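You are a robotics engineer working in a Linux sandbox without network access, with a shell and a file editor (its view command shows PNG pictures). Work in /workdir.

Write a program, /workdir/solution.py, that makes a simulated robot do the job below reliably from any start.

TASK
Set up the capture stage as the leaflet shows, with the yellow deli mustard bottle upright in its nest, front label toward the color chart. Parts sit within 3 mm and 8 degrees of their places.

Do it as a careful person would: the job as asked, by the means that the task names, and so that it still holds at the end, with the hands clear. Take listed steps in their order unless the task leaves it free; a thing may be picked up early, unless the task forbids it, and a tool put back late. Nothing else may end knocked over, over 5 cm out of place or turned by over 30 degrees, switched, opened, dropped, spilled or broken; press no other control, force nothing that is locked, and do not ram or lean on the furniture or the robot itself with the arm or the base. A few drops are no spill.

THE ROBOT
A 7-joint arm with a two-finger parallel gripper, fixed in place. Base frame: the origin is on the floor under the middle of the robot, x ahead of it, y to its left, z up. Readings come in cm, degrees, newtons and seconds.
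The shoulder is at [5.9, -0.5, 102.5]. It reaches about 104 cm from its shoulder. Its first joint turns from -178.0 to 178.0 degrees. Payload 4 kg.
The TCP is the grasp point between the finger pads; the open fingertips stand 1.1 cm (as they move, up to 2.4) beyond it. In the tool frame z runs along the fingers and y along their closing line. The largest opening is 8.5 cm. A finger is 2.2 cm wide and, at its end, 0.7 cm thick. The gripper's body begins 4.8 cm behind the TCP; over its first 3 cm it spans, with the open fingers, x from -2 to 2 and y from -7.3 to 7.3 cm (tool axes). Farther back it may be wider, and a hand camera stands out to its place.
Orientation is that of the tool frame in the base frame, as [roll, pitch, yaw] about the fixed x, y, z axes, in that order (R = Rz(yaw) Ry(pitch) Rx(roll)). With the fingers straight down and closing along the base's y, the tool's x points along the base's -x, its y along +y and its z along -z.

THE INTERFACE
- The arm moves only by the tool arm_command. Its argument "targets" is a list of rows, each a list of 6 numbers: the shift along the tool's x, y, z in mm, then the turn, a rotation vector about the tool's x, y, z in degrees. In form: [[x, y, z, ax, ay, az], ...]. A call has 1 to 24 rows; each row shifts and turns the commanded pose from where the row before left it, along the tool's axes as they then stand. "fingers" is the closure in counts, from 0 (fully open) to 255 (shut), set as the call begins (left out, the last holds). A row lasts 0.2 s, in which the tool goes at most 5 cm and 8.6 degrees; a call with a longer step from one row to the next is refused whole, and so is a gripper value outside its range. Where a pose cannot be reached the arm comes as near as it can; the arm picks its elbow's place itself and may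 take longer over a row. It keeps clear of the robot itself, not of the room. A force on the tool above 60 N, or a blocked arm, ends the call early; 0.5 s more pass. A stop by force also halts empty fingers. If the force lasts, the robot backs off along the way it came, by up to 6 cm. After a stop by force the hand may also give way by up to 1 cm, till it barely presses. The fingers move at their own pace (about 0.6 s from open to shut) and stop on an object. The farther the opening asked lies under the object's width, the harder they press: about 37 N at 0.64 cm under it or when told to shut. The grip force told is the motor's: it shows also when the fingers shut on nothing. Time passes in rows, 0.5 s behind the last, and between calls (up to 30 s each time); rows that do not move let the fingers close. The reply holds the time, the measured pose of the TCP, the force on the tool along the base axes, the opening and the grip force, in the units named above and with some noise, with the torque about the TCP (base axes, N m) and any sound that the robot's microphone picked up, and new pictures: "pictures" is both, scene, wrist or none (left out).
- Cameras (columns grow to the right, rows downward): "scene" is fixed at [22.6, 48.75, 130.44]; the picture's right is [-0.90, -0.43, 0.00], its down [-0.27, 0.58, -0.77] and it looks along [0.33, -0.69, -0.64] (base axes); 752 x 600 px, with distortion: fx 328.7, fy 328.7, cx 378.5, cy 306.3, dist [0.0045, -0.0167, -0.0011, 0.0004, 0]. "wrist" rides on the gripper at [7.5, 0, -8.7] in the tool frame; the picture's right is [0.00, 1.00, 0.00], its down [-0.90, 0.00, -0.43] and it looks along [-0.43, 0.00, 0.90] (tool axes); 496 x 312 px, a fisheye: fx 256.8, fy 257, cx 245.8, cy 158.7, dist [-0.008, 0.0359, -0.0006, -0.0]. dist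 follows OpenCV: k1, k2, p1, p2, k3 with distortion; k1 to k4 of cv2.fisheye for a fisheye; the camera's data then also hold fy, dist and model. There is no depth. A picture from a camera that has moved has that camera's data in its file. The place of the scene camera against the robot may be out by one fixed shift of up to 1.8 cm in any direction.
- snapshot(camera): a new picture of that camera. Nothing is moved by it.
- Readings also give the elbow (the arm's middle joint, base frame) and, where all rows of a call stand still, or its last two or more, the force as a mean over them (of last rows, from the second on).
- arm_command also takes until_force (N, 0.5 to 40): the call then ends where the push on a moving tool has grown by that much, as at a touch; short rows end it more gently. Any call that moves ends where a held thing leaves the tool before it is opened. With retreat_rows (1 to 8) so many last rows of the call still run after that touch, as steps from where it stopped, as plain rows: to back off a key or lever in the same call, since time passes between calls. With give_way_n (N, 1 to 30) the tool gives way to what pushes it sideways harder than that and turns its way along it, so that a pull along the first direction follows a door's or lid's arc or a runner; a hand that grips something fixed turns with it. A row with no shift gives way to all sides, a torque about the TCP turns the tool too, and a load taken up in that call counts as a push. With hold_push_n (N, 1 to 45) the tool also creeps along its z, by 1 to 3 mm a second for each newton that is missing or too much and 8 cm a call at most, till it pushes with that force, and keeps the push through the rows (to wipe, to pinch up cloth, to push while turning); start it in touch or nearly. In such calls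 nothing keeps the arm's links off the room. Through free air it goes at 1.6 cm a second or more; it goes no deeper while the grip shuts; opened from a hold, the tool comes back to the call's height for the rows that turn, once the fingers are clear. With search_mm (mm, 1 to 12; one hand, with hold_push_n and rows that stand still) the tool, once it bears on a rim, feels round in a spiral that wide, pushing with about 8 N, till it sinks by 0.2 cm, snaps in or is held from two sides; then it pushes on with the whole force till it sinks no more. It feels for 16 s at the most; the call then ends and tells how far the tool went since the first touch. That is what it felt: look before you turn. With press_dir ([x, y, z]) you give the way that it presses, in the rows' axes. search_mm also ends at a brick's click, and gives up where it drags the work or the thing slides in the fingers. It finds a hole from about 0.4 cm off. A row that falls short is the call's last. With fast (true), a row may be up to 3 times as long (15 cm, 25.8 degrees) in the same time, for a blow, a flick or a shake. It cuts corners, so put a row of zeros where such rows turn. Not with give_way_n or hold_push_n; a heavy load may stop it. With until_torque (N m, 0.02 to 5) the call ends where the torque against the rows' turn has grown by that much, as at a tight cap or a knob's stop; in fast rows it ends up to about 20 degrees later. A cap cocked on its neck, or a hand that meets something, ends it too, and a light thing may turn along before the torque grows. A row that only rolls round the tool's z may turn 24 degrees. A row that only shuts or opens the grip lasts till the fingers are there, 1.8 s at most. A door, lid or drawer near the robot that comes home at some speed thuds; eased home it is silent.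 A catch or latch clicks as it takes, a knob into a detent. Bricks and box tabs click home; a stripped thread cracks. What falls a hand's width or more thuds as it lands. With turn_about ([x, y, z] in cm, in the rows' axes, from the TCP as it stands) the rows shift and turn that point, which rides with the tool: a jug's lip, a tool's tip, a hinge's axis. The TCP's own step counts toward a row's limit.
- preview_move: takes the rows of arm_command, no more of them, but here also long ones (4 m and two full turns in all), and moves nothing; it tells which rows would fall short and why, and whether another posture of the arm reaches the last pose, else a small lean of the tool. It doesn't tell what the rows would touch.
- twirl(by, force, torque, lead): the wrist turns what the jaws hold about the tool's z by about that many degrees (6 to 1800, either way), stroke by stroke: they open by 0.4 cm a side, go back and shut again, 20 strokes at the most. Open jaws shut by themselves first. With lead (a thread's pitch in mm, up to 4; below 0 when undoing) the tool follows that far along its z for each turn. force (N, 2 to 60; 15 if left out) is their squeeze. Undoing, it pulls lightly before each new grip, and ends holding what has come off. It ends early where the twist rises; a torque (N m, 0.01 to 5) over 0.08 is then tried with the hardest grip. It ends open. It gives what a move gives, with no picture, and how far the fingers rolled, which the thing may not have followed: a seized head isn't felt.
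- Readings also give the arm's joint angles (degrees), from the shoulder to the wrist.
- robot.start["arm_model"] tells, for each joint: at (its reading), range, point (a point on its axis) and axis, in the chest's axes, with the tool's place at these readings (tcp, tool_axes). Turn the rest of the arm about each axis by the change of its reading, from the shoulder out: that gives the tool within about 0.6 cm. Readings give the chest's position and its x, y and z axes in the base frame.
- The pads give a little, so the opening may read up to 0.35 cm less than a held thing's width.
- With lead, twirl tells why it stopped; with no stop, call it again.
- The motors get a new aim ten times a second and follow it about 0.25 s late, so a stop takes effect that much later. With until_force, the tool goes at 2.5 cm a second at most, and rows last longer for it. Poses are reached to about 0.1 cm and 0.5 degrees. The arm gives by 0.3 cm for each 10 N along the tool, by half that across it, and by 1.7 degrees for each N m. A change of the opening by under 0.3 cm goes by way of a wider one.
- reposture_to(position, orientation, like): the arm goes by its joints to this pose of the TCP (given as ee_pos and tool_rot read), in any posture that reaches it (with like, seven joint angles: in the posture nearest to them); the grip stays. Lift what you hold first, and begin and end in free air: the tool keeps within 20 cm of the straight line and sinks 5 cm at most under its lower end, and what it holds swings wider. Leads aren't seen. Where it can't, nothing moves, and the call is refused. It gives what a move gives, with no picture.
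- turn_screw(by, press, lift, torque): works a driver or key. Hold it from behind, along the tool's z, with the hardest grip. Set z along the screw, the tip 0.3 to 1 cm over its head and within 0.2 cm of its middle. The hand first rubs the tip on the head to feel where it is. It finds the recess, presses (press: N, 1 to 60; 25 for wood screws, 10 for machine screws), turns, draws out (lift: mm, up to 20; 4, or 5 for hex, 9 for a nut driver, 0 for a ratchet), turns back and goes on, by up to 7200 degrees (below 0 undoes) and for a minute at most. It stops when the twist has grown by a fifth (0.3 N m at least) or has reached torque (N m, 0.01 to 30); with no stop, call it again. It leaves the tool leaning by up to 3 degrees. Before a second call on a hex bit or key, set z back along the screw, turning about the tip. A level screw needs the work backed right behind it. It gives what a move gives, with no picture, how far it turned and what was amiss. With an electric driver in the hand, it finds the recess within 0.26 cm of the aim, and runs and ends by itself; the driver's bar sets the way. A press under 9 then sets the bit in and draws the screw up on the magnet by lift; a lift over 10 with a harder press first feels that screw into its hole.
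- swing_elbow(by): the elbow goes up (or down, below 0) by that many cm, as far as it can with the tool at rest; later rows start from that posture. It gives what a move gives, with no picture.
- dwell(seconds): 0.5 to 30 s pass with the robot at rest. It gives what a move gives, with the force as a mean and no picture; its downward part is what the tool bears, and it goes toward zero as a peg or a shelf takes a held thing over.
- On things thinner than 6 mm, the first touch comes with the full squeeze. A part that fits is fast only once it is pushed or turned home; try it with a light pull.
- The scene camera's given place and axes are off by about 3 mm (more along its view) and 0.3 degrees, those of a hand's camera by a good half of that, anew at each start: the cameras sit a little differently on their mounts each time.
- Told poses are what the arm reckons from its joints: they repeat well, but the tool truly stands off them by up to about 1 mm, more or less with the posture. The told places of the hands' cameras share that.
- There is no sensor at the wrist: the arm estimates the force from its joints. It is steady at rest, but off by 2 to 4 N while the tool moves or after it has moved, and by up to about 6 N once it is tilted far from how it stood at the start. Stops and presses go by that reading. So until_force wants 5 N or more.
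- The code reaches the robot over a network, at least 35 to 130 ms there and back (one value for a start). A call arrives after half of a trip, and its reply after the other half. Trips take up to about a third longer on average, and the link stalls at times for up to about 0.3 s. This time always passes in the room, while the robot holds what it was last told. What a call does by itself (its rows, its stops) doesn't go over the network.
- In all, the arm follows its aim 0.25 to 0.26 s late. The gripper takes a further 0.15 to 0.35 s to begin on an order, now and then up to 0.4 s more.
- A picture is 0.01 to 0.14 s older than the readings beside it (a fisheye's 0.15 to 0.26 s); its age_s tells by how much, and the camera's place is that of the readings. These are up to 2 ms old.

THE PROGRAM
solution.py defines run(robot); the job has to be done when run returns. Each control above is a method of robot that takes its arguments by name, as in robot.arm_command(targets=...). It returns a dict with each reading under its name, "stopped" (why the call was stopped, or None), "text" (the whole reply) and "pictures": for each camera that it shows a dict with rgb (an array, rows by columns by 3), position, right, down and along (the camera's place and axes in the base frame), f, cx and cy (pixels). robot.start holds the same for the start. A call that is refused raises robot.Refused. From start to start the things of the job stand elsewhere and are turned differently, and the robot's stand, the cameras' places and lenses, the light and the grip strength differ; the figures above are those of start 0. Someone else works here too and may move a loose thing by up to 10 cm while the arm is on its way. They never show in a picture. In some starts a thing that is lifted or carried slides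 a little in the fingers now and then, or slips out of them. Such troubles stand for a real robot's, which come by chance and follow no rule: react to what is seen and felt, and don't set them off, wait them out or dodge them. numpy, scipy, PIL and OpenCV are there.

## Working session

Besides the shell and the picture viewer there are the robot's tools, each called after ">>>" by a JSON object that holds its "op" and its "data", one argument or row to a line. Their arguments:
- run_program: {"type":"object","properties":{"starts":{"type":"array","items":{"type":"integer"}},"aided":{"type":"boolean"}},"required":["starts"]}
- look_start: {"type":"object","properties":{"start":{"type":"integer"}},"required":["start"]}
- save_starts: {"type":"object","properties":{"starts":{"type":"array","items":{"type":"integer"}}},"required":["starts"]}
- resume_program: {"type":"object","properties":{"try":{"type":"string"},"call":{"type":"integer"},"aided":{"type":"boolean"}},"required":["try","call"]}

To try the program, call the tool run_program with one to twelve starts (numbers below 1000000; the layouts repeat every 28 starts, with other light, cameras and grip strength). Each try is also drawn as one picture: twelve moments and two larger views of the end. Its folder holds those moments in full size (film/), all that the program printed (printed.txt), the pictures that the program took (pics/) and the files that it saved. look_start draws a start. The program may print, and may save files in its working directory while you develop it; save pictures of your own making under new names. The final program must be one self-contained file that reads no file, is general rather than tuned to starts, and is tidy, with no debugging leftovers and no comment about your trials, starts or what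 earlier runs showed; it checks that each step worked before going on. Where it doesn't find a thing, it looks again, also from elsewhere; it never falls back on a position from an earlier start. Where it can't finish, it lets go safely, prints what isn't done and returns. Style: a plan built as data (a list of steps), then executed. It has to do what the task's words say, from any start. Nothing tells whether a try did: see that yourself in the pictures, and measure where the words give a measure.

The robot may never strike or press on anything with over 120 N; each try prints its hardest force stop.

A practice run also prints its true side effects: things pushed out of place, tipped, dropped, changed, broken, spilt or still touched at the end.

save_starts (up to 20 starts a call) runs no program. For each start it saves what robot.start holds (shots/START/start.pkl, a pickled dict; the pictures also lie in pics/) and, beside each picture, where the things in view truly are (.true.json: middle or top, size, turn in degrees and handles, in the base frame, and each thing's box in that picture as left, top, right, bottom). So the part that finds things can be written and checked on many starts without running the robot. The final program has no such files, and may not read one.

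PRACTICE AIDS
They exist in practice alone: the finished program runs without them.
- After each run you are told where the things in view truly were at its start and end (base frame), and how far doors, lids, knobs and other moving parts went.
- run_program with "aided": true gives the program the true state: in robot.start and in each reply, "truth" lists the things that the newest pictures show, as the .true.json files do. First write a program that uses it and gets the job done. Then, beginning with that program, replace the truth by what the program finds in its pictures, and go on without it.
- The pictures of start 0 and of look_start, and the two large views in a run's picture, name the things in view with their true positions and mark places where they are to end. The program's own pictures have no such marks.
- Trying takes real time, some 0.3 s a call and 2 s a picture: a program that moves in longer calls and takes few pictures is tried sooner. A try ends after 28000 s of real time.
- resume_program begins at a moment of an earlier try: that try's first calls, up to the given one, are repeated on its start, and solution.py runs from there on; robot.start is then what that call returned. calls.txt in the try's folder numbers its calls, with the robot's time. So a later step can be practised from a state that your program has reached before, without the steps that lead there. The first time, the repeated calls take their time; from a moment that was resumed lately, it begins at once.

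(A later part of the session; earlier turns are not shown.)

```bash
cd /workdir && cat src/d_planning.py src/e_arm.py
```

```text
# ---------------------------------------------------------------- planning

SHOULDER = np.array([6.0, 0.0, 102.5])
UPPER_ARM, FOREARM, WRIST_TO_TCP = 42.08, 31.43, 31.0
LONGEST_REACH, SHORTEST_REACH = 72.3, 28.0
ROLL_LIMIT, SWIVEL = 175, 38          # the wrist rolls this far, and farther as the elbow swings aside by this much
LEANS = 0, 5, -5, 10, -10, 18, -18, 25, -25, 32, -32, 40, -40, 47, -47
PICK_GAP, RELEASE_GAP = 1.6, 0.8     # how much wider than the part the fingers open
APPROACH = 5.0                       # the hand comes straight down to a part from this height
SAG = 1.1                            # room over the things for a part that sinks in the fingers
ROW_TURN = 7.5                       # degrees in one row of a move


def hand_pose(position, spin, lean=(0, 0)):
    """The fingers point down, the camera is on the side of `spin`; then the hand leans about its x and y."""
    return shift(*position) @ turn(z=spin) @ DOWN @ turn(*lean)


def spin_and_lean(pose):
    level = swing_to(pose[:3, 2], -UP) @ pose
    return heading(level[:3, 0]), turn_of(inverse(level) @ pose)[:2]


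def to_wrist(pose):
    return pose[:3, 3] - WRIST_TO_TCP * pose[:3, 2] - SHOULDER


def wrist_angles(pose, swivel=0.0):
    """The twist, bend and roll of the wrist with the elbow straight up, or swung aside by `swivel` degrees."""
    reach = np.clip(np.linalg.norm(to_wrist(pose)), 12, UPPER_ARM + FOREARM)
    out = unit(to_wrist(pose))
    side = turn(*swivel * out)[:3, :3] @ unit(np.cross(UP, out))
    dip = np.arccos(min(1, (FOREARM ** 2 + reach ** 2 - UPPER_ARM ** 2) / (2 * FOREARM * reach)))
    forearm = out * np.cos(dip) - np.cross(out, side) * np.sin(dip)
    hinge = unit(np.cross(forearm, pose[:3, 2]))
    roll = np.degrees(np.arctan2(hinge @ pose[:3, 0], -hinge @ pose[:3, 1]))
    return angle_between(hinge, side), angle_between(forearm, pose[:3, 2]), roll


def strain(pose):
    """0 where the arm is at ease in this pose; it grows toward the arm's limits."""
    reach = np.linalg.norm(to_wrist(pose))
    if not SHORTEST_REACH < reach < LONGEST_REACH + 0.01:
        return np.inf
    twist, bend, _ = wrist_angles(pose)
    if twist > 85 or not 9 < bend < 113:
        return np.inf
    return float(2 * ramp(reach, 68, 72) + 2 * ramp(twist, 45, 85) + 2 * ramp(bend, 25, 9))


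def rolls(pose, other=None):
    """The (cost, roll) of the wrist's two ways round to the pose, with the turn between that and another roll."""
    roll = wrist_angles(pose)[2]
    limit = ROLL_LIMIT + min(abs(wrap(wrist_angles(pose, swivel)[2] - roll)) for swivel in (-SWIVEL, SWIVEL))
    return [(2.5 * ramp(abs(way), 150, 200) + 50 * ramp(abs(way), limit - 8, limit + 2)
             + (0 if other is None else abs(way - other) / 100), way) for way in (roll, roll - 360 * np.sign(roll))]


def within_reach(pose):
    """The pose, drawn level toward the robot as far as the arm's length asks."""
    wrist = to_wrist(pose)
    excess = np.hypot(*wrist[:2]) - np.sqrt(max(LONGEST_REACH ** 2 - wrist[2] ** 2, 0))
    return shift(*-max(excess, 0) * unit(wrist[:2])) @ pose


def line(start, end, step):
    """Poses after start up to end, the shortest way."""
    travel, twist = end[:3, 3] - start[:3, 3], turn_of(inverse(start) @ end)
    count = int(max(np.linalg.norm(travel) / step, np.linalg.norm(twist) / ROW_TURN)) + 1
    return [shift(*part * travel) @ start @ turn(*part * twist) for part in np.arange(1, count + 1) / count]


def spread_points(solids, spacing):
    return np.vstack([points for solid in solids
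                      for points in (solid.corners[::len(solid.corners) // 30 + 1],
                                     solid.surface(spacing * max(1, solid.radius / 3.5))[0])])


@functools.lru_cache
def hand_points(opening, spacing=0.55):
    return spread_points(make_hand(min(opening, 8.5)).solids, spacing)


def swell(heights, radius):
    """The highest value within the radius round each cell."""
    size = 2 * round(radius / CELL) + 1
    return cv2.dilate(heights, cv2.getStructuringElement(cv2.MORPH_ELLIPSE, (size, size)))


def safest_track(start, end, risk):
    """The level waypoints from start to end along which the cells' risks add up least."""
    spots = np.vstack([start, end, CELLS[::4, ::4, :2].reshape(-1, 2)])
    risks = risk[cell_of(spots)]
    a, b = KDTree(spots).query_pairs(4.6, output_type="ndarray").T
    costs = np.linalg.norm(spots[a] - spots[b], axis=1) * (risks[a] + risks[b]) + 0.01
    _, onward = dijkstra(coo_matrix((costs, (a, b)), (len(spots),) * 2), False, 1, return_predecessors=True)
    track = [0]
    while track[-1] != 1:
        track.append(onward[track[-1]] if onward[track[-1]] >= 0 else 1)
    return spots[track]


class Room:
    """The things as columns down to the table, so that from a clear pose the way straight up is clear too."""

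    FLOOR_SHARE = 8                  # a gap over a floor counts so many times, since its height is well known

    def __init__(self, things):
        self.columns, self.costs = [], {}
        for thing in things:
            for solid in thing.solids:
                corners = place(thing.pose, solid.corners)
                normals = solid.planes[:, :3] @ thing.pose[:3, :3].T
                roofs = np.c_[normals, solid.planes[:, 3] - normals @ thing.pose[:3, 3]][normals[:, 2] > 0.01]
                roofs *= self.FLOOR_SHARE if thing.deck and solid is thing.solids[0] else 1
                walls = np.insert(ConvexHull(corners[:, :2]).equations, 2, 0, axis=1)
                self.columns.append((corners.min(axis=0) * [1, 1, 0], corners.max(axis=0), np.vstack([roofs, walls])))

    def heights(self):
        """How high the things reach over each cell."""
        heights = np.full(CELLS.shape[:2], TABLE, np.float32)
        for start, end, planes in self.columns:
            (top, bottom), (left, right) = cell_of(np.array([start - CELL, end + CELL]))
            cells = np.s_[top:bottom + 1, left:right + 1]
            levels, roof = CELLS[cells] @ planes[:, :3].T + planes[:, 3], planes[:, 2] > 0
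            tops = np.minimum((-levels[..., roof] / planes[roof, 2]).min(axis=-1), end[2])
            heights[cells] = np.maximum(heights[cells], tops * (levels[..., ~roof].max(axis=-1) < 0.75 * CELL))
        return heights

    def clearance(self, points, enough=3.0):
        low, high = points.min(axis=0) - enough, points.max(axis=0) + enough
        least = min(enough, self.FLOOR_SHARE * (points[:, 2].min() - TABLE))
        for start, end, planes in self.columns:
            if least < 0:
                break
            if np.all(start < high) and np.all(end > low):
                near = points[np.all((points > start - least) & (points < end + least), axis=1)]
                least = (near @ planes[:, :3].T + planes[:, 3]).max(axis=1).min(initial=least)
        return least

    def cost(self, pose, opening, rise):
        """How awkward it is for the hand to come down by `rise` to this pose."""
        if pose[2, 2] > -0.6 or abs(pose[2, 1]) > 0.4:
            return np.inf
        key = (pose.round(2) + 0.0).tobytes(), round(opening, 1), rise
        if key not in self.costs:
            cost = (angle_between(pose[:3, 2], -UP) / 31) ** 2 + max(strain(pose), strain(shift(z=rise) @ pose))
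            clearance = self.clearance(place(pose, hand_points(key[1])), 1.5) if cost < np.inf else 0
            self.costs[key] = cost + 1.5 / clearance ** 2 - 0.66 if clearance > 0.25 else np.inf
        return self.costs[key]

    def risks(self, size, headroom, table_top):
        """For each cell, how bad it is to carry a part there: over things, high up, near an edge or hardly in reach."""
        below, beside = swell(self.heights, size + 2.5) - TABLE, swell(self.heights, 9.5) - TABLE - headroom
        edge = ndimage.distance_transform_edt(table_top) * CELL
        reach = np.linalg.norm((CELLS - SHOULDER)[..., :2], axis=-1)
        return 1 + 2 * (below > 0.2) + np.maximum(below, beside) / 1.5 + 4 * ramp(edge, 10, 2) + 20 * ramp(abs(reach - 53), 20, 30)

    def flight(self, start, end, swing, points, track, centre, margin, lowest, step, level):
        """Poses from above start to above end, as low as keeps the hand's `points` a margin off everything.

        The point `centre` of the hand follows the track, and the hand spins by `swing` where that is easiest.
        It points straight down meanwhile if that eases the arm, or if `level` asks for it."""
        (spin, lean), (_, end_lean) = spin_and_lean(start), spin_and_lean(end)
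        lengths = np.r_[0, np.cumsum(np.linalg.norm(np.diff(track, axis=0), axis=1) + 1e-6)]
        roof = swell(self.heights + SAG * (self.heights > TABLE + 0.5), margin + 0.5) + margin
        first, last = (spin, *lean), (spin + swing, *end_lean)
        windows = [(0, 1), (0, 0.05), (0, 0.3), (0.2, 0.5), (0.5, 0.8), (0.7, 1)][:6 if np.linalg.norm(np.subtract(last, first)) > 25 else 1]
        schedules = [((0, 0.2, 0.8, 1), (first, (spin, 0, 0), (spin + swing, 0, 0), last))]
        schedules += [(window, (first, last)) for window in windows if not level]

        def along(parts, knots, values):
            return np.transpose([np.interp(parts, knots, column) for column in np.transpose(values)])

        def lifted(pose):
            above = place(pose, points)
            return shift(z=max((roof[cell_of(above)] - above[:, 2]).max(), 0)) @ pose

        def effort(pose):
            overhang = np.linalg.norm(pose[:2, :3] @ centre)
            return 1 + (pose[2, 3] - lowest) / 6 + (overhang / 4) ** 2 + min(strain(pose), 80)

        options = []
        for schedule in schedules:
            parts = np.linspace(0, 1, 200)
            turning = np.linalg.norm(np.gradient(along(parts, *schedule), axis=0), axis=1)
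            rows = np.cumsum(np.maximum(lengths[-1] / 200 / step, turning / ROW_TURN) + 1e-6)
            parts, poses = np.interp(np.linspace(rows[0], rows[-1], int(rows[-1]) + 2), rows, parts), []
            for at, angles in zip(along(parts * lengths[-1], lengths, track), along(parts, *schedule)):
                pose = hand_pose((0, 0, lowest), angles[0], angles[1:])
                poses.append(lifted(within_reach(lifted(shift(*at - place(pose, centre)[:2]) @ pose))))
            needed = ndimage.maximum_filter1d([pose[2, 3] for pose in poses], 3)
            needed[[0, -1]] = np.maximum(needed[[0, -1]], [start[2, 3], end[2, 3]])
            apart = abs(np.subtract.outer(*[np.arange(len(poses))] * 2))
            heights = (needed - 0.75 * step * apart).max(axis=1)
            poses = [within_reach(shift(z=height - pose[2, 3]) @ pose) for pose, height in zip(poses, heights)]
            options.append((sum(effort(pose) for pose in poses), poses))
        return min(options, key=lambda option: option[0])[1]


@dataclass
class Move:
    """A grip on a part, as the hand's pose in the part's frame, the wrist's roll for it, and where the part is to go."""
    cost: float
    grip: np.ndarray
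    width: float
    roll: float
    goal: np.ndarray


def blindness(part, hold, lens):
    """The cost of a grip in which the part is near the picture's border, or in which a ball hides its own foot."""
    off_centre = angle_between(place(inverse(lens), part.middle), UP)
    off_axis = angle_between(lens[:3, 3] - hold.height * UP, UP)
    return float(4 * ramp(off_centre, 25, 40) + 2 * ramp(off_axis, 28, 18) * (not part.symmetry))


@functools.lru_cache
def grips(part, up, goal_up):
    """The (cost, grip, width) of each way to take the part, the handiest first.

    `up` and `goal_up` are the directions in its frame that point up as it is taken and as it is put down."""
    found, up, goal_up = [], np.array(up), np.array(goal_up)
    for hold in part.holds:
        tips = patch((-1.1, 1.1), (-hold.width / 2 - 0.7, hold.width / 2 + 0.7), (hold.bite, hold.bite), 2)
        for angle, side, lean in itertools.product(hold.headings, hold.sides, LEANS):
            pads = turn(z=angle) @ shift(side, 0, hold.height) @ DOWN
            across, slant, along = -up @ pads[:3, :3]
            pads = pads @ turn(y=np.degrees(np.arctan2(across, along)) + lean)
            if abs(slant) > 0.4 or goal_up @ pads[:3, 2] > -0.6:
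                continue
            for axis, floor in (UP, hold.floor), *((axis, (part.corners @ axis).min() + 0.1) for axis in (goal_up, up)):
                pads = shift(*axis * max(floor - (place(pads, tips) @ axis).min(), 0)) @ pads
            grip = pads @ shift(z=hold.bite - 1.1 - finger_drop(hold.width))
            hand = hand_points(round(hold.width + PICK_GAP, 1), 1.0)
            if up[2] > 0.99 or part.distance(np.eye(4), place(grip, hand)).min() > 0.1:
                cost = hold.cost + 1.5 * abs(side) + (5 * slant) ** 2 + blindness(part, hold, grip @ LENS)
                found.append((cost, abs(lean), grip, hold.width))
    return [(cost, grip, width) for cost, _, grip, width in sorted(found, key=lambda find: find[0] + (find[1] / 22) ** 2)]


def best_move(part, start, goals, room, rise, limit=np.inf):
    """The least awkward move of the part from start to one of the goals, where it must come down by `rise`."""
    best = None
    for cost, grip, width in grips(part, *(tuple(pose[2, :3].round(2)) for pose in (start, goals[0]))):
        cost += room.cost(start @ grip, width + PICK_GAP, APPROACH) if cost < limit else 0
        for goal in goals if cost < limit else []:
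            total = cost + room.cost(goal @ grip, width + RELEASE_GAP, rise)
            if total < limit:
                winding, roll = min((first + min(rolls(goal @ grip, roll))[0], roll) for first, roll in rolls(start @ grip))
                if total + winding < limit:
                    best, limit = Move(total + winding, grip, width, roll, goal), total + winding
    return best


# ---------------------------------------------------------------- the arm

class Trouble(Exception):
    """Something did not go as planned."""


class FellShort(Trouble):
    """The arm did not get to a pose."""


class Arm:
    """Every move starts from the measured pose, so that what the joints lag behind does not add up."""

    def __init__(self, robot):
        self.robot, self.reading = robot, robot.start
        self.width = None                          # of what the fingers hold

    @property
    def pose(self):
        pose = shift(*self.reading["ee_pos"])
        pose[:3, :3] = Rotation.from_euler("xyz", self.reading["tool_rot"], degrees=True).as_matrix()
        return pose

    @property
    def opening(self):
        return self.reading["opening"]

    @property
    def roll(self):
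        """The wrist's roll as it would be with the elbow straight up, counted on past half a turn."""
        joint = self.reading["joint angles"][6]
        return joint + wrap(wrist_angles(self.pose)[2] - joint)

    def command(self, rows, **options):
        self.reading = self.robot.arm_command(targets=[[float(value) for value in row] for row in rows], **options)
        if self.width and self.opening < self.width - 0.7:
            self.width = None
            raise Trouble("it slipped out of the grip")

    def follow(self, poses, **options):
        """Moves through the poses. False if a touch ended the move."""
        steps = [inverse(a) @ b for a, b in zip([self.pose, *poses], poses)]
        rows = [[*step[:3, 3] * 10, *turn_of(step)] for step in steps]
        for first in range(0, len(rows), 24):
            self.command(rows[first:first + 24], **options)
            if self.reading["stopped"]:
                return False
            left = inverse(self.pose) @ poses[:first + 24][-1]
            if np.linalg.norm(left[:3, 3]) > 2 or np.linalg.norm(turn_of(left)) > 6:
                raise FellShort("the arm fell short of its pose")
        return True

    def sweep(self, poses):
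        """A move through free air, slowing down at its end."""
        poses = [pose for a, b in zip([self.pose, *poses], poses) for pose in line(a, b, 4.5)]
        if not self.follow([*poses, poses[-1]]):
            raise Trouble(f"the arm was stopped ({self.reading['stopped']})")

    def go(self, pose, step=3.0):
        self.sweep([within_reach(pose) for pose in line(self.pose, pose, step)])

    def feel(self, pose, step, force=9):
        """A slow, straight move that ends at a touch. True if there was none."""
        return self.follow(line(self.pose, pose, step), until_force=force)

    def open(self, opening):
        self.width = None
        self.command([[0] * 6], fingers=int(np.clip(30 * (8.5 - opening), 0, 255)))

    def close(self):
        self.command([[0] * 6], fingers=255)
        self.command([[0] * 6])

    def picture(self):
        self.command([[0] * 6], pictures="wrist")
        return self.reading["pictures"]["wrist"]

    def swing(self, pose, roll):
        """How far the hand must spin on its way to the pose, for the wrist to end at this roll."""
        swing = wrap(spin_and_lean(pose)[0] - spin_and_lean(self.pose)[0])
        plain_roll = self.roll + swing - wrap(heading(to_wrist(pose)) - heading(to_wrist(self.pose)))
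        return swing + 360 * round((roll - plain_roll) / 360)

    def is_awkward(self):
        _, shoulder, swivel, _, twist, bend, _ = self.reading["joint angles"]
        return shoulder < -25 or abs(swivel) > 45 or abs(twist) > 110 or bend < 0

    def straighten(self, pose):
        """Takes the pose, high above the table, with the elbow straight up."""
        _, bend, roll = wrist_angles(pose)
        self.reading = self.robot.reposture_to(
            position=pose[:3, 3].tolist(),
            orientation=Rotation.from_matrix(pose[:3, :3]).as_euler("xyz", degrees=True).tolist(),
            like=[float(heading(to_wrist(pose))), 5.0, 0.0, 100.0, 0.0, float(bend), float(roll)])
```

```bash
cd /workdir && sed -n 1,330p src/f_job.py
```

```text
# ---------------------------------------------------------------- the job

@dataclass
class Step:
    """A part, the place of its origin on the stage, and how far it slides down into that place."""
    part: str
    place: tuple
    depth: float


# The stage's x runs to the right and its y to the back, as seen from the arrow at its front.
PLAN = [Step("riser", (0, -0.5, PLATE), 1.2),
        Step("nest", (0, -0.5, PLATE + 3), 1.15),
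        Step("matt ball", (-7.8, 8, PLATE), 1.7),
        Step("mirror ball", (7.8, 8, PLATE), 1.7),
        Step("orange cube", (-7.8, 2, PLATE), 1.1),
        Step("blue cube", (7.8, 2, PLATE), 1.1),
        Step("green cube", (7.8, -7.8, PLATE), 1.1),
        Step("red cube", (-7.8, -7.8, PLATE), 1.1),
        Step("bottle", (0, -0.5, PLATE + 4.6), 1.5),
        Step("chart", (0, -7.8, PLATE), 1.0)]

UNCALIBRATED = np.eye(4)
HIGH = 107.0
HOME = hand_pose((46, 14, HIGH), 10, (0, 28))
# (ahead, left, lean) of the hand, from the stage's middle, for a first and for a second look over the table
ROUNDS = [[(-16, 32, 25), (-6, 20, 42), (-6, -20, 42), (-16, -32, 25), (-16, 0, 25)],
          [(-14, -18, 15), (-2, -34, 35), (-2, 0, 35), (-2, 36, 35), (-14, 46, 20), (-14, 18, 15)]]
FOUND, STILL_THERE = 0.5, 0.4                      # the likeness at which a thing counts as seen: anywhere, or where expected
SURE = 0.3                                         # the lead at which its prints count as read
TALLEST = 11                                       # a part is carried over this height while a thing's place is unknown
DETOUR = 10                                        # the cost of one more move
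TRIES = 12                                         # moves that one step may take
# how a part may have gone between the pads: swung, slid or twisted
SLIDES = [*(shift(z=0.3) @ turn(y=swing) for swing in (0, -8, 8, -16, 16, -26, 26, -40, 40)),
          *(shift(across, 0, down) for across in (-2, -1, 0, 1, 2) for down in (0.7, 1.5)),
          *(shift(side * across, 0, 1) @ turn(y=side * swing) for side in (-1, 1) for across in (1, 2) for swing in (-40, -20, 20, 40)),
          *(shift(z=0.3) @ turn(z=twist) for twist in (-10, 10))]
NUDGES = [(0, 0), (0, 0), *((radius * np.cos(angle), radius * np.sin(angle))
                            for radius, first in ((0.18, 0), (0.33, 0.5)) for angle in first + np.arange(6) * np.pi / 3)]


def nearest_twin(thing, pose, other):
    return min(twins(thing, pose), key=lambda twin: np.linalg.norm(turn_of(inverse(other) @ twin)))


def gap(thing, a, b):
    """How far apart two poses of the thing are, in cm and in degrees."""
    apart = np.linalg.norm(place(a, thing.middle) - place(b, thing.middle))
    if not thing.symmetry:
        return apart, angle_between(a[:3, 2], b[:3, 2])
    return apart, np.linalg.norm(turn_of(inverse(a) @ nearest_twin(thing, b, a)))


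def is_read(prints, lead):
    return not prints or lead > SURE - 0.05


def poses_at(spot, lies=(np.eye(4),)):
    return [shift(*spot) @ turn(z=angle) @ lie for lie in lies for angle in range(0, 360, 30)]


class Job:
    def __init__(self, robot):
        self.arm = Arm(robot)
        things = [make_stage(), make_leaflet(), make_board(), make_rest(), make_bottle(), make_chart(),
                  *map(make_cube, CUBE_COLOURS), make_nest(), make_riser(),
                  make_ball("matt ball", "matt"), make_ball("mirror ball", "shiny")]
        self.things = {thing.name: thing for thing in things}
        self.stage = self.things["stage"]
        self.mount, self.table_colour, self.table = UNCALIBRATED, None, None
        self.held = self.grip = None               # the part in the hand, and the hand's pose in its frame
        self.seated, self.checked = set(), False
        self.rounds = itertools.cycle(ROUNDS)
        self.troubles = Trouble, robot.Refused

    def others(self, *but):
        return [thing for thing in self.things.values() if thing.pose is not None and thing not in (*but, self.held)]

    def loose_parts(self, *but):
        return [thing for thing in self.others(*but, *self.seated) if thing.holds]

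    # -------- getting about

    def way_to(self, pose, roll, level):
        """A part is carried low, slowly and round things; the empty hand goes straight and higher."""
        room, start = Room(self.others()), self.arm.pose
        points, swing = hand_points(round(self.arm.opening, 1), 1.0), self.arm.swing(pose, roll)
        if not self.held:
            track = np.array([start[:2, 3], pose[:2, 3]])
            lowest = max(min(start[2, 3], pose[2, 3]), TABLE + 14 * (np.linalg.norm(track[1] - track[0]) > 12))
            return room.flight(start, pose, swing, points, track, np.zeros(3), 2.5, lowest, 3.3, level)
        load, centre = (place(inverse(self.grip), own) for own in (spread_points(self.held.solids, 0.8), self.held.middle))
        hanging = (load - centre) @ start[:3, :3].T
        headroom = 2 - hanging[:, 2].min() - centre @ start[2, :3]
        risks = room.risks(np.linalg.norm(hanging[:, :2], axis=1).max(), headroom, self.table.table_top)
        track = safest_track(place(start, centre)[:2], place(pose, centre)[:2], risks)
        lowest = TABLE + (TALLEST + headroom) * any(thing.pose is None for thing in self.things.values())
        return room.flight(start, pose, swing, np.vstack([points, load]), track, centre, 1.5, lowest, 2.0, level)

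    def travel(self, pose, roll=None):
        """Goes up, across and down to the pose, clear of everything."""
        roll = min(rolls(pose, self.arm.roll))[1] if roll is None else roll
        for tries_left in (2, 1, 0):
            try:
                first, *across = self.way_to(pose, roll, tries_left < 2)
                if first[2, 3] > self.arm.pose[2, 3] + 0.7:
                    self.arm.go(first, 2.0)
                self.arm.sweep(across)
                return self.arm.go(pose, 2.0) if across[-1][2, 3] > pose[2, 3] + 0.1 else None
            except FellShort:
                if not tries_left:
                    raise

    def rise(self):
        """Lifts the empty hand high above everything and brings the arm into an easy posture."""
        x, y, z = self.arm.pose[:3, 3]
        self.travel(within_reach(hand_pose((x, y, max(z, HIGH)), spin_and_lean(self.arm.pose)[0])), self.arm.roll)
        if self.arm.is_awkward() or abs(self.arm.roll) > 175:
            self.arm.straighten(HOME)

    # -------- looking

    def look(self):
        picture = self.arm.picture()
        covers = [(make_hand(round(self.arm.opening, 1), False), self.arm.pose)]
        if self.held:
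            covers.append((self.held, self.arm.pose @ inverse(self.grip)))
        return View(picture, self.mount, covers, self.table_colour)

    def look_from(self, pose):
        """A look with the empty hand open, from a pose where it has room for that."""
        self.travel(pose)
        if self.arm.opening < 8:
            self.arm.open(8.5)
        return self.look()

    def look_at(self, point, directions, unlike, distance):
        """A look at the point from a free place: along one of the directions, and unlike the earlier views."""
        room, options = Room(self.others()), []
        for spin, lean in itertools.product(range(0, 360, 20), (-25, -15, 0, 12, 25, 40)):
            hand = hand_pose((0, 0, 0), spin, (0, lean))
            ray = (hand @ LENS @ turn(x=8))[:3, 2]
            eye = point - distance * ray
            pose = shift(*eye - (hand @ LENS)[:3, 3]) @ hand
            cost = strain(pose) + min(rolls(pose, self.arm.roll))[0] / 2 + abs(lean) / 60
            cost -= 6 * max((ray @ direction for direction in directions), default=0)
            cost += sum(5 * ramp(angle_between(ray, point - view.eye), 55, 0) for view in unlike)
            cost += 5 * any(thing.blocks(thing.pose, eye, (point - 5 * ray)[None], 1.0, 1.0)[0] for thing in self.others())
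            options.append((cost, pose))
        for cost, pose in sorted(options, key=lambda option: option[0]):
            if cost < np.inf and room.clearance(place(pose, hand_points(8.5))) > 2.5:
                return self.look_from(pose)
        raise Trouble("there is no free place to look from")

    def look_at_part(self, part, pose, unlike):
        """A look at the part, if it is at this pose, and at its prints."""
        directions = [-pose[:3, :3] @ normal for _, _, normal in part.prints]
        return self.look_at(place(pose, part.middle), directions, unlike, 27)

    def look_round(self):
        """Pictures of the whole table from high up; each round is taken from other places than the last."""
        self.rise()
        x, y, _ = HOME[:3, 3] + [14, 0, 0] if self.stage.pose is None else self.stage.pose[:3, 3]
        places = [((x + ahead, y + left, HIGH), lean) for ahead, left, lean in next(self.rounds)]
        return [self.look_from(within_reach(hand_pose(at, heading(at) / 2, (0, lean)))) for at, lean in places]

    def note(self, thing, pose, views):
        """Notes where the thing is and, by its prints, which way it faces."""
        if thing.prints:
            pose, thing.lead = facing(thing, pose, views, self.others(thing), min(thing.lead, SURE))
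        thing.pose = pose

    def search(self, thing, survey):
        """Seeks the thing all over the survey and notes where it is, if it is there."""
        others, rest, like = self.others(thing), self.things["parts rest"].pose, 0
        if thing.name == "chart" and rest is not None:
            slots = [rest @ shift(end, 0, 0.9) @ turn(z=angle) for end in (-6, 6) for angle in (0, 180)]
            poses = [settle(thing, slot, survey.views, others) for slot in slots]
            like, pose = max(((likeness(thing, pose, survey.views, others), pose) for pose in poses), key=lambda find: find[0])
        if like < 0.3:
            like, pose = survey.best(thing, others, np.arange(-130, -49, 4) if thing.name == "leaflet" else None)
            if like < (0.35 if thing.deck else FOUND):
                return
        thing.lead = 0.0
        self.note(thing, pose, survey.views)

    def take_stock(self):
        """Finds all the things, and calibrates the camera on the stage's grid."""
        self.rise()
        self.arm.straighten(HOME)
        views = [self.look()]
        self.search(self.stage, Survey(views))
        for _ in ROUNDS:
            views += self.look_round()
            self.table = Survey(views)
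            for thing in self.things.values():
                if thing.pose is None or thing is self.stage:
                    self.search(thing, self.table)
            if all(thing.pose is not None for thing in self.things.values()):
                break
        if self.stage.pose is None:
            raise Trouble("the stage is not to be seen")
        self.table_colour = np.median([view.table_colour for view in views], axis=0)
        middle = self.stage.pose[:2, 3]
        for spin, height in (95, 23), (-95, 23):
            views.append(self.look_from(hand_pose((*middle - 4 * unit(middle), TABLE + height), heading(middle) + spin, (0, 5))))
        self.mount = calibrate(self.stage, views, self.others(self.stage))
        self.note(self.stage, self.stage.pose, views)
        for thing in self.others(self.stage):
            thing.pose = settle(thing, thing.pose, views, self.others(thing))

    def look_again(self):
        """Surveys the table anew. What is not seen is taken to be where it was."""
        survey, stage = Survey(self.look_round(), self.table), self.stage
        like, pose = survey.best(stage, self.others(stage, *self.seated))
        if like > 0.35:
            self.move_stage(max((pose @ turn(z=angle) for angle in QUARTERS), key=lambda pose: pose[:3, 0] @ stage.pose[:3, 0]))
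        for thing in self.things.values():
            if thing is not stage and thing not in self.seated:
                if thing.pose is None or likeness(thing, thing.pose, survey.views, self.others(thing)) < FOUND:
                    self.search(thing, survey)

    def confirm(self, part, views):
        """Measures the part anew, where it was or nearby. False if the views do not show it."""
        others = self.others(part)
        pose = settle(part, part.pose, views, others)
        like = likeness(part, pose, views, others)
        found = like > (STILL_THERE if gap(part, pose, part.pose)[0] < 0.3 else FOUND)
        if like < FOUND + 0.15:
            x, y, _ = place(part.pose, part.middle)
            other_like, other_pose = Survey(views, self.table, ((x - 16, x + 16), (y - 16, y + 16))).best(part, others)
            if other_like > max(like + 0.1, FOUND):
                found, pose, part.lead = True, other_pose, 0.0
        if found:
            self.note(part, pose, views)
        return found

    def inspect(self, part):
        """Looks from three sides at where the part is thought to be, and at its neighbours. True if it is there."""
        views = []
        for _ in range(3):
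            views.append(self.look_at_part(part, part.pose, views))
        if not self.confirm(part, views):
            return False
        for other in self.loose_parts(part):
            if sum(view.sees(place(other.pose, other.corners), self.others(other)).all() for view in views) > 1:
                self.confirm(other, views)
        return True

    def find(self, part):
        """Looks for a part that is not where it was thought to be: first round that place, then all over the table."""
        rounds_left = len(ROUNDS)
        while part.pose is None or not self.inspect(part):
            part.pose = None
            if not rounds_left:
                raise Trouble("it is not to be seen")
            self.search(part, Survey(self.look_round(), self.table))
            rounds_left -= 1

    def read_prints(self, part):
        """Looks at the part from more sides till it is clear which way it faces, or else leaves that till it is placed."""
        views = []
        while not is_read(part.prints, part.lead) and len(views) < 3:
            views.append(self.look_at_part(part, part.pose, views))
            if not self.confirm(part, views):
                return self.find(part)

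    def measure_grip(self, view):
        """Measures how the part sits in the fingers: as before, sunk a little, or slid and swung between the pads."""
        part, hand = self.held, self.arm.pose
        before, pads, finds = hand @ inverse(self.grip), hand @ shift(z=1), []

        def attempt(pose, play, reaches, doubt):
            pose = fit(part, pose, [view], [], np.array(play), pads, reaches)
            doubt += np.linalg.norm((inverse(pads) @ pose @ inverse(before) @ pads)[:3, 3]) / 25 + gap(part, pose, before)[1] / 400
            finds.append((edge_votes(part, pose, view, [])[1], colour_vote(part, pose, [view], []), doubt, pose))

        def likeliest():
            enough = 0.8 * max(find[1] for find in finds) + 1e-6
            return max(finds, key=lambda find: (find[0] * min(find[1] / enough, 1) - find[2]).sum())

        attempt(before, (0.3, 0.1, 0.01, 0.3, 1, 2), (5, 3, 2, 1.5), 0.45)
        attempt(shift(z=-0.3) @ before, (0.3, 0.1, 0.2, 0.5, 4, 2), (6, 4, 2.5, 1.5), 0.48)
        votes, colour, _, pose = likeliest()
        if votes.sum() < 0.8 * (len(votes) + 3) or colour < 0.6:
            for slide in SLIDES:
                attempt(pads @ slide @ inverse(pads) @ before, (1, 0.1, 1, 0.5, 6, 2), (10, 7, 4, 2.5, 1.5), 0.52)
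            votes, _, _, pose = likeliest()
        if votes.sum() <= 0.52 * len(votes):
            raise Trouble("it does not sit in the fingers as it should")
        self.grip, view.covers[-1] = inverse(pose) @ hand, (part, pose)

    def move_stage(self, pose):
        """Notes the stage's pose; the parts on it go with it."""
        for part in self.seated:
            part.pose = pose @ inverse(self.stage.pose) @ part.pose
        self.stage.pose = pose

    def measure_stage(self, views):
        stage, others = self.stage, self.others(self.stage)
        pose = fit(stage, stage.pose, views, others, np.array([0.2, 0.2, 0.02, 0, 0, 1]), reaches=(6, 4, 2.5, 1.5))
        votes = np.concatenate([edge_votes(stage, pose, view, others)[1] for view in views])
        if votes.sum() < 0.52 * len(votes):
            raise Trouble("the stage is not where it was")
        self.move_stage(pose)

    def sits(self, step, views):
        """Whether the views show the step's part in its place, and facing the right way."""
        part, goal = self.things[step.part], self.goal(step)
        others = self.others(part)
        pose = fit(part, goal, views, others, np.array([0.5, 0.5, 0.01, 0, 0, 5 if part.symmetry else 0]), reaches=(5, 3, 2, 1.5))
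        faced, lead = facing(part, pose, views, others, min(part.lead, SURE)) if part.prints else (pose, 0)
        apart, turned = gap(part, faced, goal)
        return apart < 0.3 and turned < 7 and is_read(part.prints, lead) and likeness(part, pose, views, others) > STILL_THERE

    def check(self, step, views):
        """Makes sure, with more looks if need be, that the step's part sits in its place; if not, finds it."""
        part, closer = self.things[step.part], []
        while not self.sits(step, closer or views):
            if len(closer) == 3:
                self.seated.discard(part)
                return self.find(part)
            closer.append(self.look_at_part(part, self.goal(step), closer))
            self.measure_stage(closer)
        part.pose, part.lead = self.goal(step), SURE
        self.seated.add(part)
```

```bash
cd /workdir && sed -n 331,600p src/f_job.py; cat tmp/dev.py; cat tmp/t18.py
```

```text
    def check_all(self, plan):
        """A last look at the stage from three sides. What lies under a part that sits right sits right too."""
        views = []
        for along in self.stage.pose[:3, 1], self.stage.pose[:3, 0], -self.stage.pose[:3, 0]:
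            views.append(self.look_at(place(self.stage.pose, 6 * UP), [along], views, 36))
        self.measure_stage(views)
        for step in {step.place[:2]: step for step in plan}.values():
            self.check(step, views)
        self.checked = True

    # -------- handling

    def goal(self, step):
        return self.stage.pose @ shift(*step.place)

    def pick(self, part, move):
        """Takes the part. False if it turned out to be elsewhere, so that the move must be planned anew."""
        planned = part.pose
        self.arm.open(min(self.arm.opening, move.width + PICK_GAP))
        self.travel(shift(z=APPROACH) @ planned @ move.grip, move.roll)
        if abs(self.arm.opening - move.width - PICK_GAP) > 0.3:
            self.arm.open(move.width + PICK_GAP)
        if not self.confirm(part, [self.look()]):
            self.find(part)
            return False
        apart, turned = gap(part, part.pose, planned)
        if apart > 0.6 or turned > 10:
            return False
        grasp = nearest_twin(part, part.pose, planned) @ move.grip
        self.arm.go(shift(z=APPROACH - 0.8) @ grasp)
        if not (self.arm.feel(shift(z=0.8) @ grasp, 0.5) and self.arm.feel(grasp, 0.3)):
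            self.arm.go(shift(z=APPROACH) @ self.arm.pose)
            self.find(part)
            raise Trouble("the fingers met something on their way down")
        self.arm.close()
        if not -0.55 < self.arm.opening - move.width < 0.4:
            self.let_go(max(move.width, self.arm.opening) + RELEASE_GAP)
            self.find(part)
            raise Trouble("the fingers did not close on it as they should")
        self.held, self.grip, self.arm.width = part, move.grip @ inverse(grasp) @ self.arm.pose, self.arm.opening
        self.arm.go(shift(z=2.2) @ self.arm.pose, 0.7)
        self.measure_grip(self.look())
        return True

    def let_go(self, opening):
        if self.held:
            self.held.pose = self.arm.pose @ inverse(self.grip)
        self.held = None
        self.arm.open(opening)
        self.arm.go(shift(z=2) @ self.arm.pose, 0.7)
        self.arm.go(shift(z=APPROACH - 2) @ self.arm.pose)

    def grasp_at(self, goal):
        """The hand's pose that brings the held part to the goal, if the hand has room there."""
        pose, points = goal @ self.grip, hand_points(round(self.arm.opening + RELEASE_GAP, 1))
        if strain(pose) == np.inf or Room(self.others()).clearance(place(shift(z=0.15) @ pose, points)) < 0.05:
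            raise Trouble("it sits in the fingers so that it cannot be put there")
        return pose

    def insert(self, step, goal):
        """Lines the held part up over its place by sight and slides it home, feeling for the way if it is blocked."""
        on_stage, hover = inverse(self.stage.pose) @ goal, step.depth + 1.0
        self.travel(shift(z=hover + 1.5) @ self.grasp_at(goal))
        for nudge in NUDGES:
            for _ in range(3):
                view = self.look()
                self.measure_grip(view)
                self.measure_stage([view])
                home = shift(*nudge) @ self.grasp_at(self.stage.pose @ on_stage)
                left = inverse(self.arm.pose) @ shift(z=hover) @ home
                if np.linalg.norm(left[:3, 3]) < 0.4 and np.linalg.norm(turn_of(left)) < 3:
                    break
                self.arm.go(shift(z=hover) @ home, 1.0)
            self.arm.go(shift(z=step.depth + 0.6) @ home, 0.3)
            for height in (step.depth + 0.25, -0.15):
                if not self.arm.feel(shift(z=height) @ home, 0.2):
                    break
            if self.arm.pose[2, 3] - home[2, 3] < 0.5:
                return
            self.arm.go(shift(z=hover) @ home, 0.7)
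        raise Trouble("it does not go into its place")

    def set_down(self, goal):
        """Puts the held part on the table and lets go of it."""
        part = self.held
        self.travel(shift(z=2) @ self.grasp_at(goal))
        for _ in range(3):
            self.measure_grip(self.look())
            if gap(part, self.arm.pose @ inverse(self.grip), goal)[1] < 1.5:
                break
            self.arm.go(shift(z=2) @ self.grasp_at(goal), 0.7)
        self.arm.go(shift(z=0.8) @ goal @ self.grip, 0.7)
        self.arm.feel(shift(z=-0.2) @ goal @ self.grip, 0.15, 7)
        self.let_go(self.arm.width + PICK_GAP)
        part.pose = goal
        if not self.confirm(part, [self.look()]):
            self.find(part)

    def free_spots(self, part, avoid):
        """Bare places within easy reach to stand the part on, the best first; `avoid` is a point to keep away from."""
        cells = CELLS[::4, ::4].reshape(-1, 3) + TABLE * UP
        bare = ndimage.distance_transform_edt(np.pad(self.table.bare, 1))[1:-1:4, 1:-1:4].ravel() * CELL
        edge = ndimage.distance_transform_edt(self.table.table_top)[::4, ::4].ravel() * CELL
        room = np.min([thing.distance(thing.pose, cells + UP) for thing in self.others(part)], axis=0)
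        size = np.linalg.norm(part.corners[:, :2], axis=1).max()
        cost = (8 * ramp(room - size, 12, 2) + 8 * ramp(np.linalg.norm(cells - avoid, axis=1), 32, 15) + 6 * ramp(edge, 14, 4)
                + abs(np.linalg.norm((cells - SHOULDER)[:, :2], axis=1) - 52) / 5
                + np.linalg.norm(cells - part.pose[:3, 3], axis=1) / (3 if is_tipped(part.pose) else 8))
        spots = []
        for k in np.argsort(cost):
            if min(bare[k], room[k]) > size + 2 and all(np.linalg.norm(cells[k] - spot) > 8 for spot in spots):
                spots.append(cells[k])
        return spots[:4]

    def detour(self, part, room, avoid, goals=None):
        """A move that stands the part on a free spot, from where it is easily brought to the goals.

        A tipped part that cannot be stood up at once is laid down so that the next move can."""
        best, spots = None, self.free_spots(part, avoid)
        for lies, spot in itertools.product([[np.eye(4)], part.lies][:1 + is_tipped(part.pose)], spots):
            for pose in poses_at(spot, lies):
                limit = best.cost if best else np.inf
                move = best_move(part, part.pose, [pose], room, APPROACH, limit)
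                onward = move and best_move(part, pose, goals or poses_at(spot), room, APPROACH, limit - move.cost)
                if onward:
                    best = replace(move, cost=move.cost + onward.cost)
            if best:
                break
        return best

    def next_move(self, step):
        """What to move next for this step, how, and whether that brings the step's part home."""
        part, centre = self.things[step.part], self.stage.pose[:3, 3]
        goals, tipped = twins(part, self.goal(step)), is_tipped(part.pose)

        def plain_move(*but):
            room = Room(self.others(part, *but))
            return self.detour(part, room, centre) if tipped else best_move(part, part.pose, goals, room, step.depth + 1.5)

        plain = plain_move()
        limit = plain.cost - DETOUR if plain else np.inf
        if limit > 0:
            for thing in self.loose_parts(part, self.things["chart"]):
                near = min((part.pose[:3, 3], goals[0][:3, 3]), key=lambda point: np.linalg.norm(point - thing.pose[:3, 3]))
                freed = np.linalg.norm(near - thing.pose[:3, 3]) < 25 and plain_move(thing)
                move = freed and freed.cost < limit and self.detour(thing, Room(self.others(thing)), near)
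                if move:
                    return thing, move, False
            move = not tipped and self.detour(part, Room(self.others(part)), centre, goals)
            if move and move.cost < limit:
                return part, move, False
        if plain is None:
            self.find(part)
            raise Trouble("there is no way to grip it and bring it to its place")
        return part, plain, not tipped

    def attempt(self, step):
        """One move toward the step."""
        part = self.things[step.part]
        if part.pose is None:
            self.find(part)
        self.read_prints(part)
        moved, move, final = self.next_move(step)
        if not self.pick(moved, move):
            return
        if not final:
            return self.set_down(move.goal)
        self.insert(step, move.goal)
        self.let_go(move.width + RELEASE_GAP)
        self.check(step, [self.look()])

    def put_away(self):
        """Puts the held part on a free spot, upright if that can be."""
        part, room = self.held, Room(self.others())
        part.pose = self.arm.pose @ inverse(self.grip)
        options = [(rank + 20 * is_tipped(pose) + room.cost(pose @ self.grip, self.arm.opening + PICK_GAP, APPROACH)
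                    + min(rolls(pose @ self.grip, self.arm.roll))[0], pose)
                   for rank, spot in enumerate(self.free_spots(part, self.stage.pose[:3, 3]))
                   for pose in poses_at(spot, [np.eye(4), *part.lies])]
        cost, pose = min(options, key=lambda option: option[0], default=(np.inf, None))
        if cost == np.inf:
            raise Trouble("there is no place to put it")
        self.set_down(pose)

    def lower_and_release(self):
        """Lowers whatever is still between the fingers till it bears on something, and lets go."""
        self.arm.width = None
        self.arm.close()
        if self.arm.opening > 0.3:
            self.arm.feel(shift(z=min(TABLE + 3 - self.arm.pose[2, 3], 0)) @ self.arm.pose, 0.4, 7)
        self.let_go(self.arm.opening + RELEASE_GAP)

    def empty_hand(self):
        """After trouble, frees the hand. Gives the part that it held if that must now be sought."""
        part = self.held
        if part and self.arm.width:
            try:
                self.put_away()
            except self.troubles as trouble:
                print(f"{part.name}: {trouble}")
        if not self.held:
            return None
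        self.lower_and_release()
        x, y, _ = place(part.pose, part.middle)
        part.pose, part.lead = shift(x, y, TABLE) @ turn(z=heading(part.pose[:3, 0])), 0.0
        return part

    def persist(self, name, action, is_done):
        """Repeats the action till it is done. After trouble it first frees the hand, finds what fell and looks about."""
        troubles = 0
        for _ in range(TRIES):
            if is_done():
                return
            try:
                lost = self.empty_hand()
                if self.arm.is_awkward():
                    self.rise()
                if lost:
                    self.find(lost)
                if troubles > 1 and self.mount is not UNCALIBRATED:
                    troubles = 0
                    self.look_again()
                action()
            except self.troubles as trouble:
                print(f"{name}: {trouble}")
                troubles += 1
        if not is_done():
            raise Trouble(f"{name}: giving up")

    def carry_out(self, plan):
        """Takes the steps in their order, each till its part is seen to sit, and checks the whole at the end."""
        self.persist("first look", self.take_stock, lambda: self.mount is not UNCALIBRATED)
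        for _ in range(3):
            for step in plan:
                self.persist(step.part, lambda: self.attempt(step), lambda: self.things[step.part] in self.seated)
            self.checked = False
            self.persist("last look", lambda: self.check_all(plan), lambda: self.checked)
            if len(self.seated) == len(plan):
                return


def run(robot):
    job = Job(robot)
    for action in functools.partial(job.carry_out, PLAN), job.empty_hand, job.rise:
        try:
            action()
        except job.troubles as trouble:
            print(trouble)
    left = [step.part for step in PLAN if job.things[step.part] not in job.seated]
    print(f"Not done: {', '.join(left)}." if left else "The stage is set up.")


# ---- development logging
import pickle, time, sys, traceback
NAMES={'capture stage':'stage','riser block':'riser','bottle nest':'nest','deli mustard bottle':'bottle','color chart':'chart','matt reference ball':'matt ball','mirror reference ball':'mirror ball','plywood parts rest':'parts rest','small marker board':'marker board','capture stage leaflet':'leaflet',**{f'{c} marker cube':f'{c} cube' for c in ('red','green','blue','orange')}}
np.set_printoptions(suppress=True,linewidth=200,precision=2)
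LOG=open('log.txt','w'); D=dict(n=0,truth={},job=None,calls=0,t0=time.process_time())
def log(*a): print(f"[{D['calls']} {D['job'].arm.reading['t']:.0f}s c{time.process_time()-D['t0']:.0f}]",*a,file=LOG,flush=True)
def terr(t,pose):
    T=D['truth'].get(t.name)
    if T is None or pose is None: return ''
    per=360/max(t.symmetry,1); ey=(heading(pose[:,0])-T['yaw']+per/2)%per-per/2 if t.symmetry else 0
    return f"err {(place(pose,t.middle)-T['centre'])} yaw {ey:.1f} tilt {angle_between(pose[:3,2],UP):.1f}/{T['tilt']}"
def hook(cls,name,after,before=None):
    f=getattr(cls,name)
    def g(self,*a,**k):
        if before: before(self,*a,**k)
        try: r=f(self,*a,**k)
        except Exception as e:
            if not getattr(e,'logged',0): log('EXC in',name,repr(e),D['job'].arm.reading['text'][:420].replace('\n',' | ')); e.logged=1
            raise
        if after: after(self,r,*a,**k)
        return r
    setattr(cls,name,g)
def _look(self,v):
    D['n']+=1; r=self.arm.reading; D['truth']={NAMES.get(t['name'],t['name']):t for t in r.get('truth',[])}
    pickle.dump(dict(pic=v.lens,pose=self.arm.pose,opening=self.arm.opening,truth=D['truth'],mount=self.mount,table=v.table_colour,held=self.held and self.held.name,grip=self.grip,poses={n:t.pose for n,t in self.things.items()},seated=[t.name for t in self.seated],leads={n:t.lead for n,t in self.things.items()},call=D['calls']),open(f"v{D['n']}.pkl",'wb'))
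    log('look',D['n'],self.arm.pose[:3,3],'J',np.round(r['joint angles']).astype(int),'op',r['opening'])
hook(Job,'look',_look)
def _pre(self,rows,**k): D['calls']+=1
def _cmd(self,r,rows,**k):
    if self.reading['stopped'] : log('STOP',self.reading['stopped'],self.pose[:3,3],self.reading['wrist_force'])
    for key in ('sound','sounds'):
        if self.reading.get(key): log('SOUND',self.reading[key])
hook(Arm,'command',_cmd,_pre)
def _str(self,r,pose): D['calls']+=1; log('straighten',self.reading['joint angles'])
hook(Arm,'straighten',_str)
hook(Arm,'follow',None)
hook(Arm,'sweep',None)
hook(Arm,'feel',lambda s,r,pose,*a,**k: log('  feel',r,s.pose[:3,3]-pose[:3,3],turn_of(s.pose@inverse(pose)),'F',s.reading['wrist_force']))
hook(Arm,'close',lambda s,r: log('  closed',s.opening,s.reading['grip_force']))
hook(Job,'search',lambda s,r,t,sv: log('search',t.name,t.pose is not None,t.pose is not None and f"{t.pose[:3,3]} like {likeness(t,t.pose,sv.views,s.others(t)):.2f} lead {t.lead:.2f} {terr(t,t.pose)}"))
hook(Job,'confirm',lambda s,r,t,vs: log('confirm',t.name,r,t.pose[:3,3],f"like {likeness(t,t.pose,vs,s.others(t)):.2f} lead {t.lead:.2f}",terr(t,t.pose)))
hook(Job,'take_stock',lambda s,r: log('mount',s.mount[:3,3],turn_of(s.mount),'stage',s.stage.pose[:3,3],heading(s.stage.pose[:,0])))
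def _mg(s,r,v):
    p=s.arm.pose@inverse(s.grip); q=inverse(s.grip); vt=edge_votes(s.held,p,v,[])[1]
    log('  grip',True,f"votes {vt.mean():.2f}/{len(vt)}",'in tool',place(q,s.held.middle),terr(s.held,p))
hook(Job,'measure_grip',_mg)
hook(Job,'measure_stage',lambda s,r,v: log('  stage',s.stage.pose[:3,3],f'{heading(s.stage.pose[:,0]):.2f}'))
def _nm(s,r,step):
    t,m,final=r; a=spin_and_lean(t.pose@m.grip); b=spin_and_lean(m.goal@m.grip)
    log('MOVE',t.name,final,f'cost {m.cost:.1f} w {m.width} roll {m.roll:.0f} spin {a[0]:.0f}->{b[0]:.0f} lean {a[1]}->{b[1]}',t.pose[:3,3],'->',m.goal[:3,3])
hook(Job,'next_move',_nm)
def _way(s,r,pose,roll,level):
    if s.held: log('  way',len(r),f'top {max(p[2,3] for p in r):.1f} swing {s.arm.swing(pose,roll):.0f} strain {max(strain(p) for p in r):.1f} roll {s.arm.roll:.0f}->{roll:.0f}')
hook(Job,'way_to',_way)
def _sits(s,r,step,vs):
    t=s.things[step.part]; g=s.goal(step); p=fit(t,g,vs,s.others(t),np.array([0.5,0.5,0.01,0,0,5 if t.symmetry else 0]),reaches=(5,3,2,1.5))
    log('SITS',t.name,r,np.array(gap(t,p,g)),f"like {likeness(t,p,vs,s.others(t)):.2f}",terr(t,g))
hook(Job,'sits',_sits)
for _n in 'find look_again inspect put_away lower_and_release set_down check_all'.split():
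    hook(Job,_n,None,lambda s,*a,_n=_n: log('>>',_n,getattr(a[0],'name','') if a else ''))
for _n in 'pick insert grasp_at look_at carry_out'.split(): hook(Job,_n,None)
hook(Job,'__init__',lambda s,r,robot: D.update(job=s))
DROPS={}
#DROPS
_sweep=Arm.sweep
def _dropping(self,poses):
    job=D['job']; name=job.held and job.held.name
    if name in DROPS and self.width and len(poses)>6 and np.linalg.norm(poses[-1][:2,3]-poses[0][:2,3])>6:
        k=max(1,int(len(poses)*DROPS.pop(name))); _sweep(self,poses[:k]); log('INJECT',name,self.pose[:3,3])
        self.width,w=None,self.width
        self.command([[0]*6]*2,fingers=int(np.clip(30*(8.5-w-1.5),0,255))); self.command([[0]*6]*3); self.width=w; self.command([[0]*6],fingers=255); self.command([[0]*6])
        return _sweep(self,poses[k:])
    return _sweep(self,poses)
Arm.sweep=_dropping
_run=run
def run(robot):
    if callable(globals().get('choose_drops')): DROPS.update(choose_drops(np.random.default_rng(int(robot.start['pictures']['wrist']['rgb'].sum()))))
    try: _run(robot)
    except Exception: traceback.print_exc(file=LOG); print(traceback.format_exc()[-600:])
    log('END'); LOG.close()
#RESUME
_init=Job.__init__
def _resume(self,robot):
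    _init(self,robot)
    if not globals().get('RESUME'): return
    run,n,lost=RESUME; ld=lambda k: pickle.load(open(f'/workdir/runs/{run}/v{k}.pkl','rb'))
    def vw(d): return View(d['pic'],d['mount'],[(make_hand(round(d['opening'],1),False),d['pose'])],d['table'])
    d=ld(n); self.mount,self.table_colour=d['mount'],d['table']; self.table=Survey([vw(ld(k)) for k in range(1,7)]) if not globals().get('BASE') else Survey([vw(pickle.load(open(f'/workdir/runs/{BASE}/v{k}.pkl','rb'))) for k in range(1,7)])
    for k,p in d['poses'].items(): self.things[k].pose,self.things[k].lead=p,d.get('leads',{}).get(k,SURE*(k!=lost))
    self.seated={self.things[k] for k in d['seated']}; D['calls']=d['call']
    if lost:
        first=[1]; _eh=self.empty_hand
        self.empty_hand=lambda: self.things[lost] if first and first.pop() else _eh()
Job.__init__=_resume
# plans the whole way home for a part in each of its lies, at random free places, in the state just before its step
exec(open('tmp/ov.py').read().split("if __name__")[0])
import re
np.set_printoptions(suppress=True,precision=1,linewidth=200)
rng=np.random.default_rng(int(sys.argv[2])); names=sys.argv[3:] or ['riser','nest','matt ball','orange cube','bottle','chart']
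run=sys.argv[1]; L=open(f'runs/{run}/log.txt').read(); table=Survey([loadv(run,k)[2] for k in range(1,7)])
for name in names:
    n=re.search(r'MOVE '+name+r' True.*?look (\d+)',L,re.S).group(1); step=[s for s in PLAN if s.part==name][0]
    d,J,v=loadv(run,n); J.table=table; J.seated={J.things[k] for k in d['seated']}; J.find=lambda p:None; t=J.things[name]; st=J.stage.pose[:3,3]
    for lie in t.lies*(1+3*(len(t.lies)<3)):
        for k,p in d['poses'].items(): J.things[k].pose=p
        while 1:
            a=rng.uniform(0,6.28); r=rng.uniform(12,28); P=shift(st[0]+r*np.cos(a),st[1]+r*np.sin(a),TABLE)@turn(z=rng.uniform(0,360))@lie
            if table.table_top[cell_of(P[None,:3,3])][0] and 42<P[0,3]<75 and gap_to_others(t,P,J.others(t))>0.5: break
        t.pose=P; out=[]; t0=time.time()
        try:
            for _ in range(6):
                p,m,final=J.next_move(step); out.append(f"{'' if p is t else p.name} {angle_between(m.goal[:3,2],UP):.0f}°c{m.cost:.0f}"); p.pose=m.goal
                if final: break
        except Trouble: out.append('NO WAY')
        print(name,'up',lie[2,:3].round(1)+0,place(P,t.middle)[:2],f'yaw {heading(P[:3,0]):.0f}',*out,f'{time.time()-t0:.0f}s',flush=True)
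```

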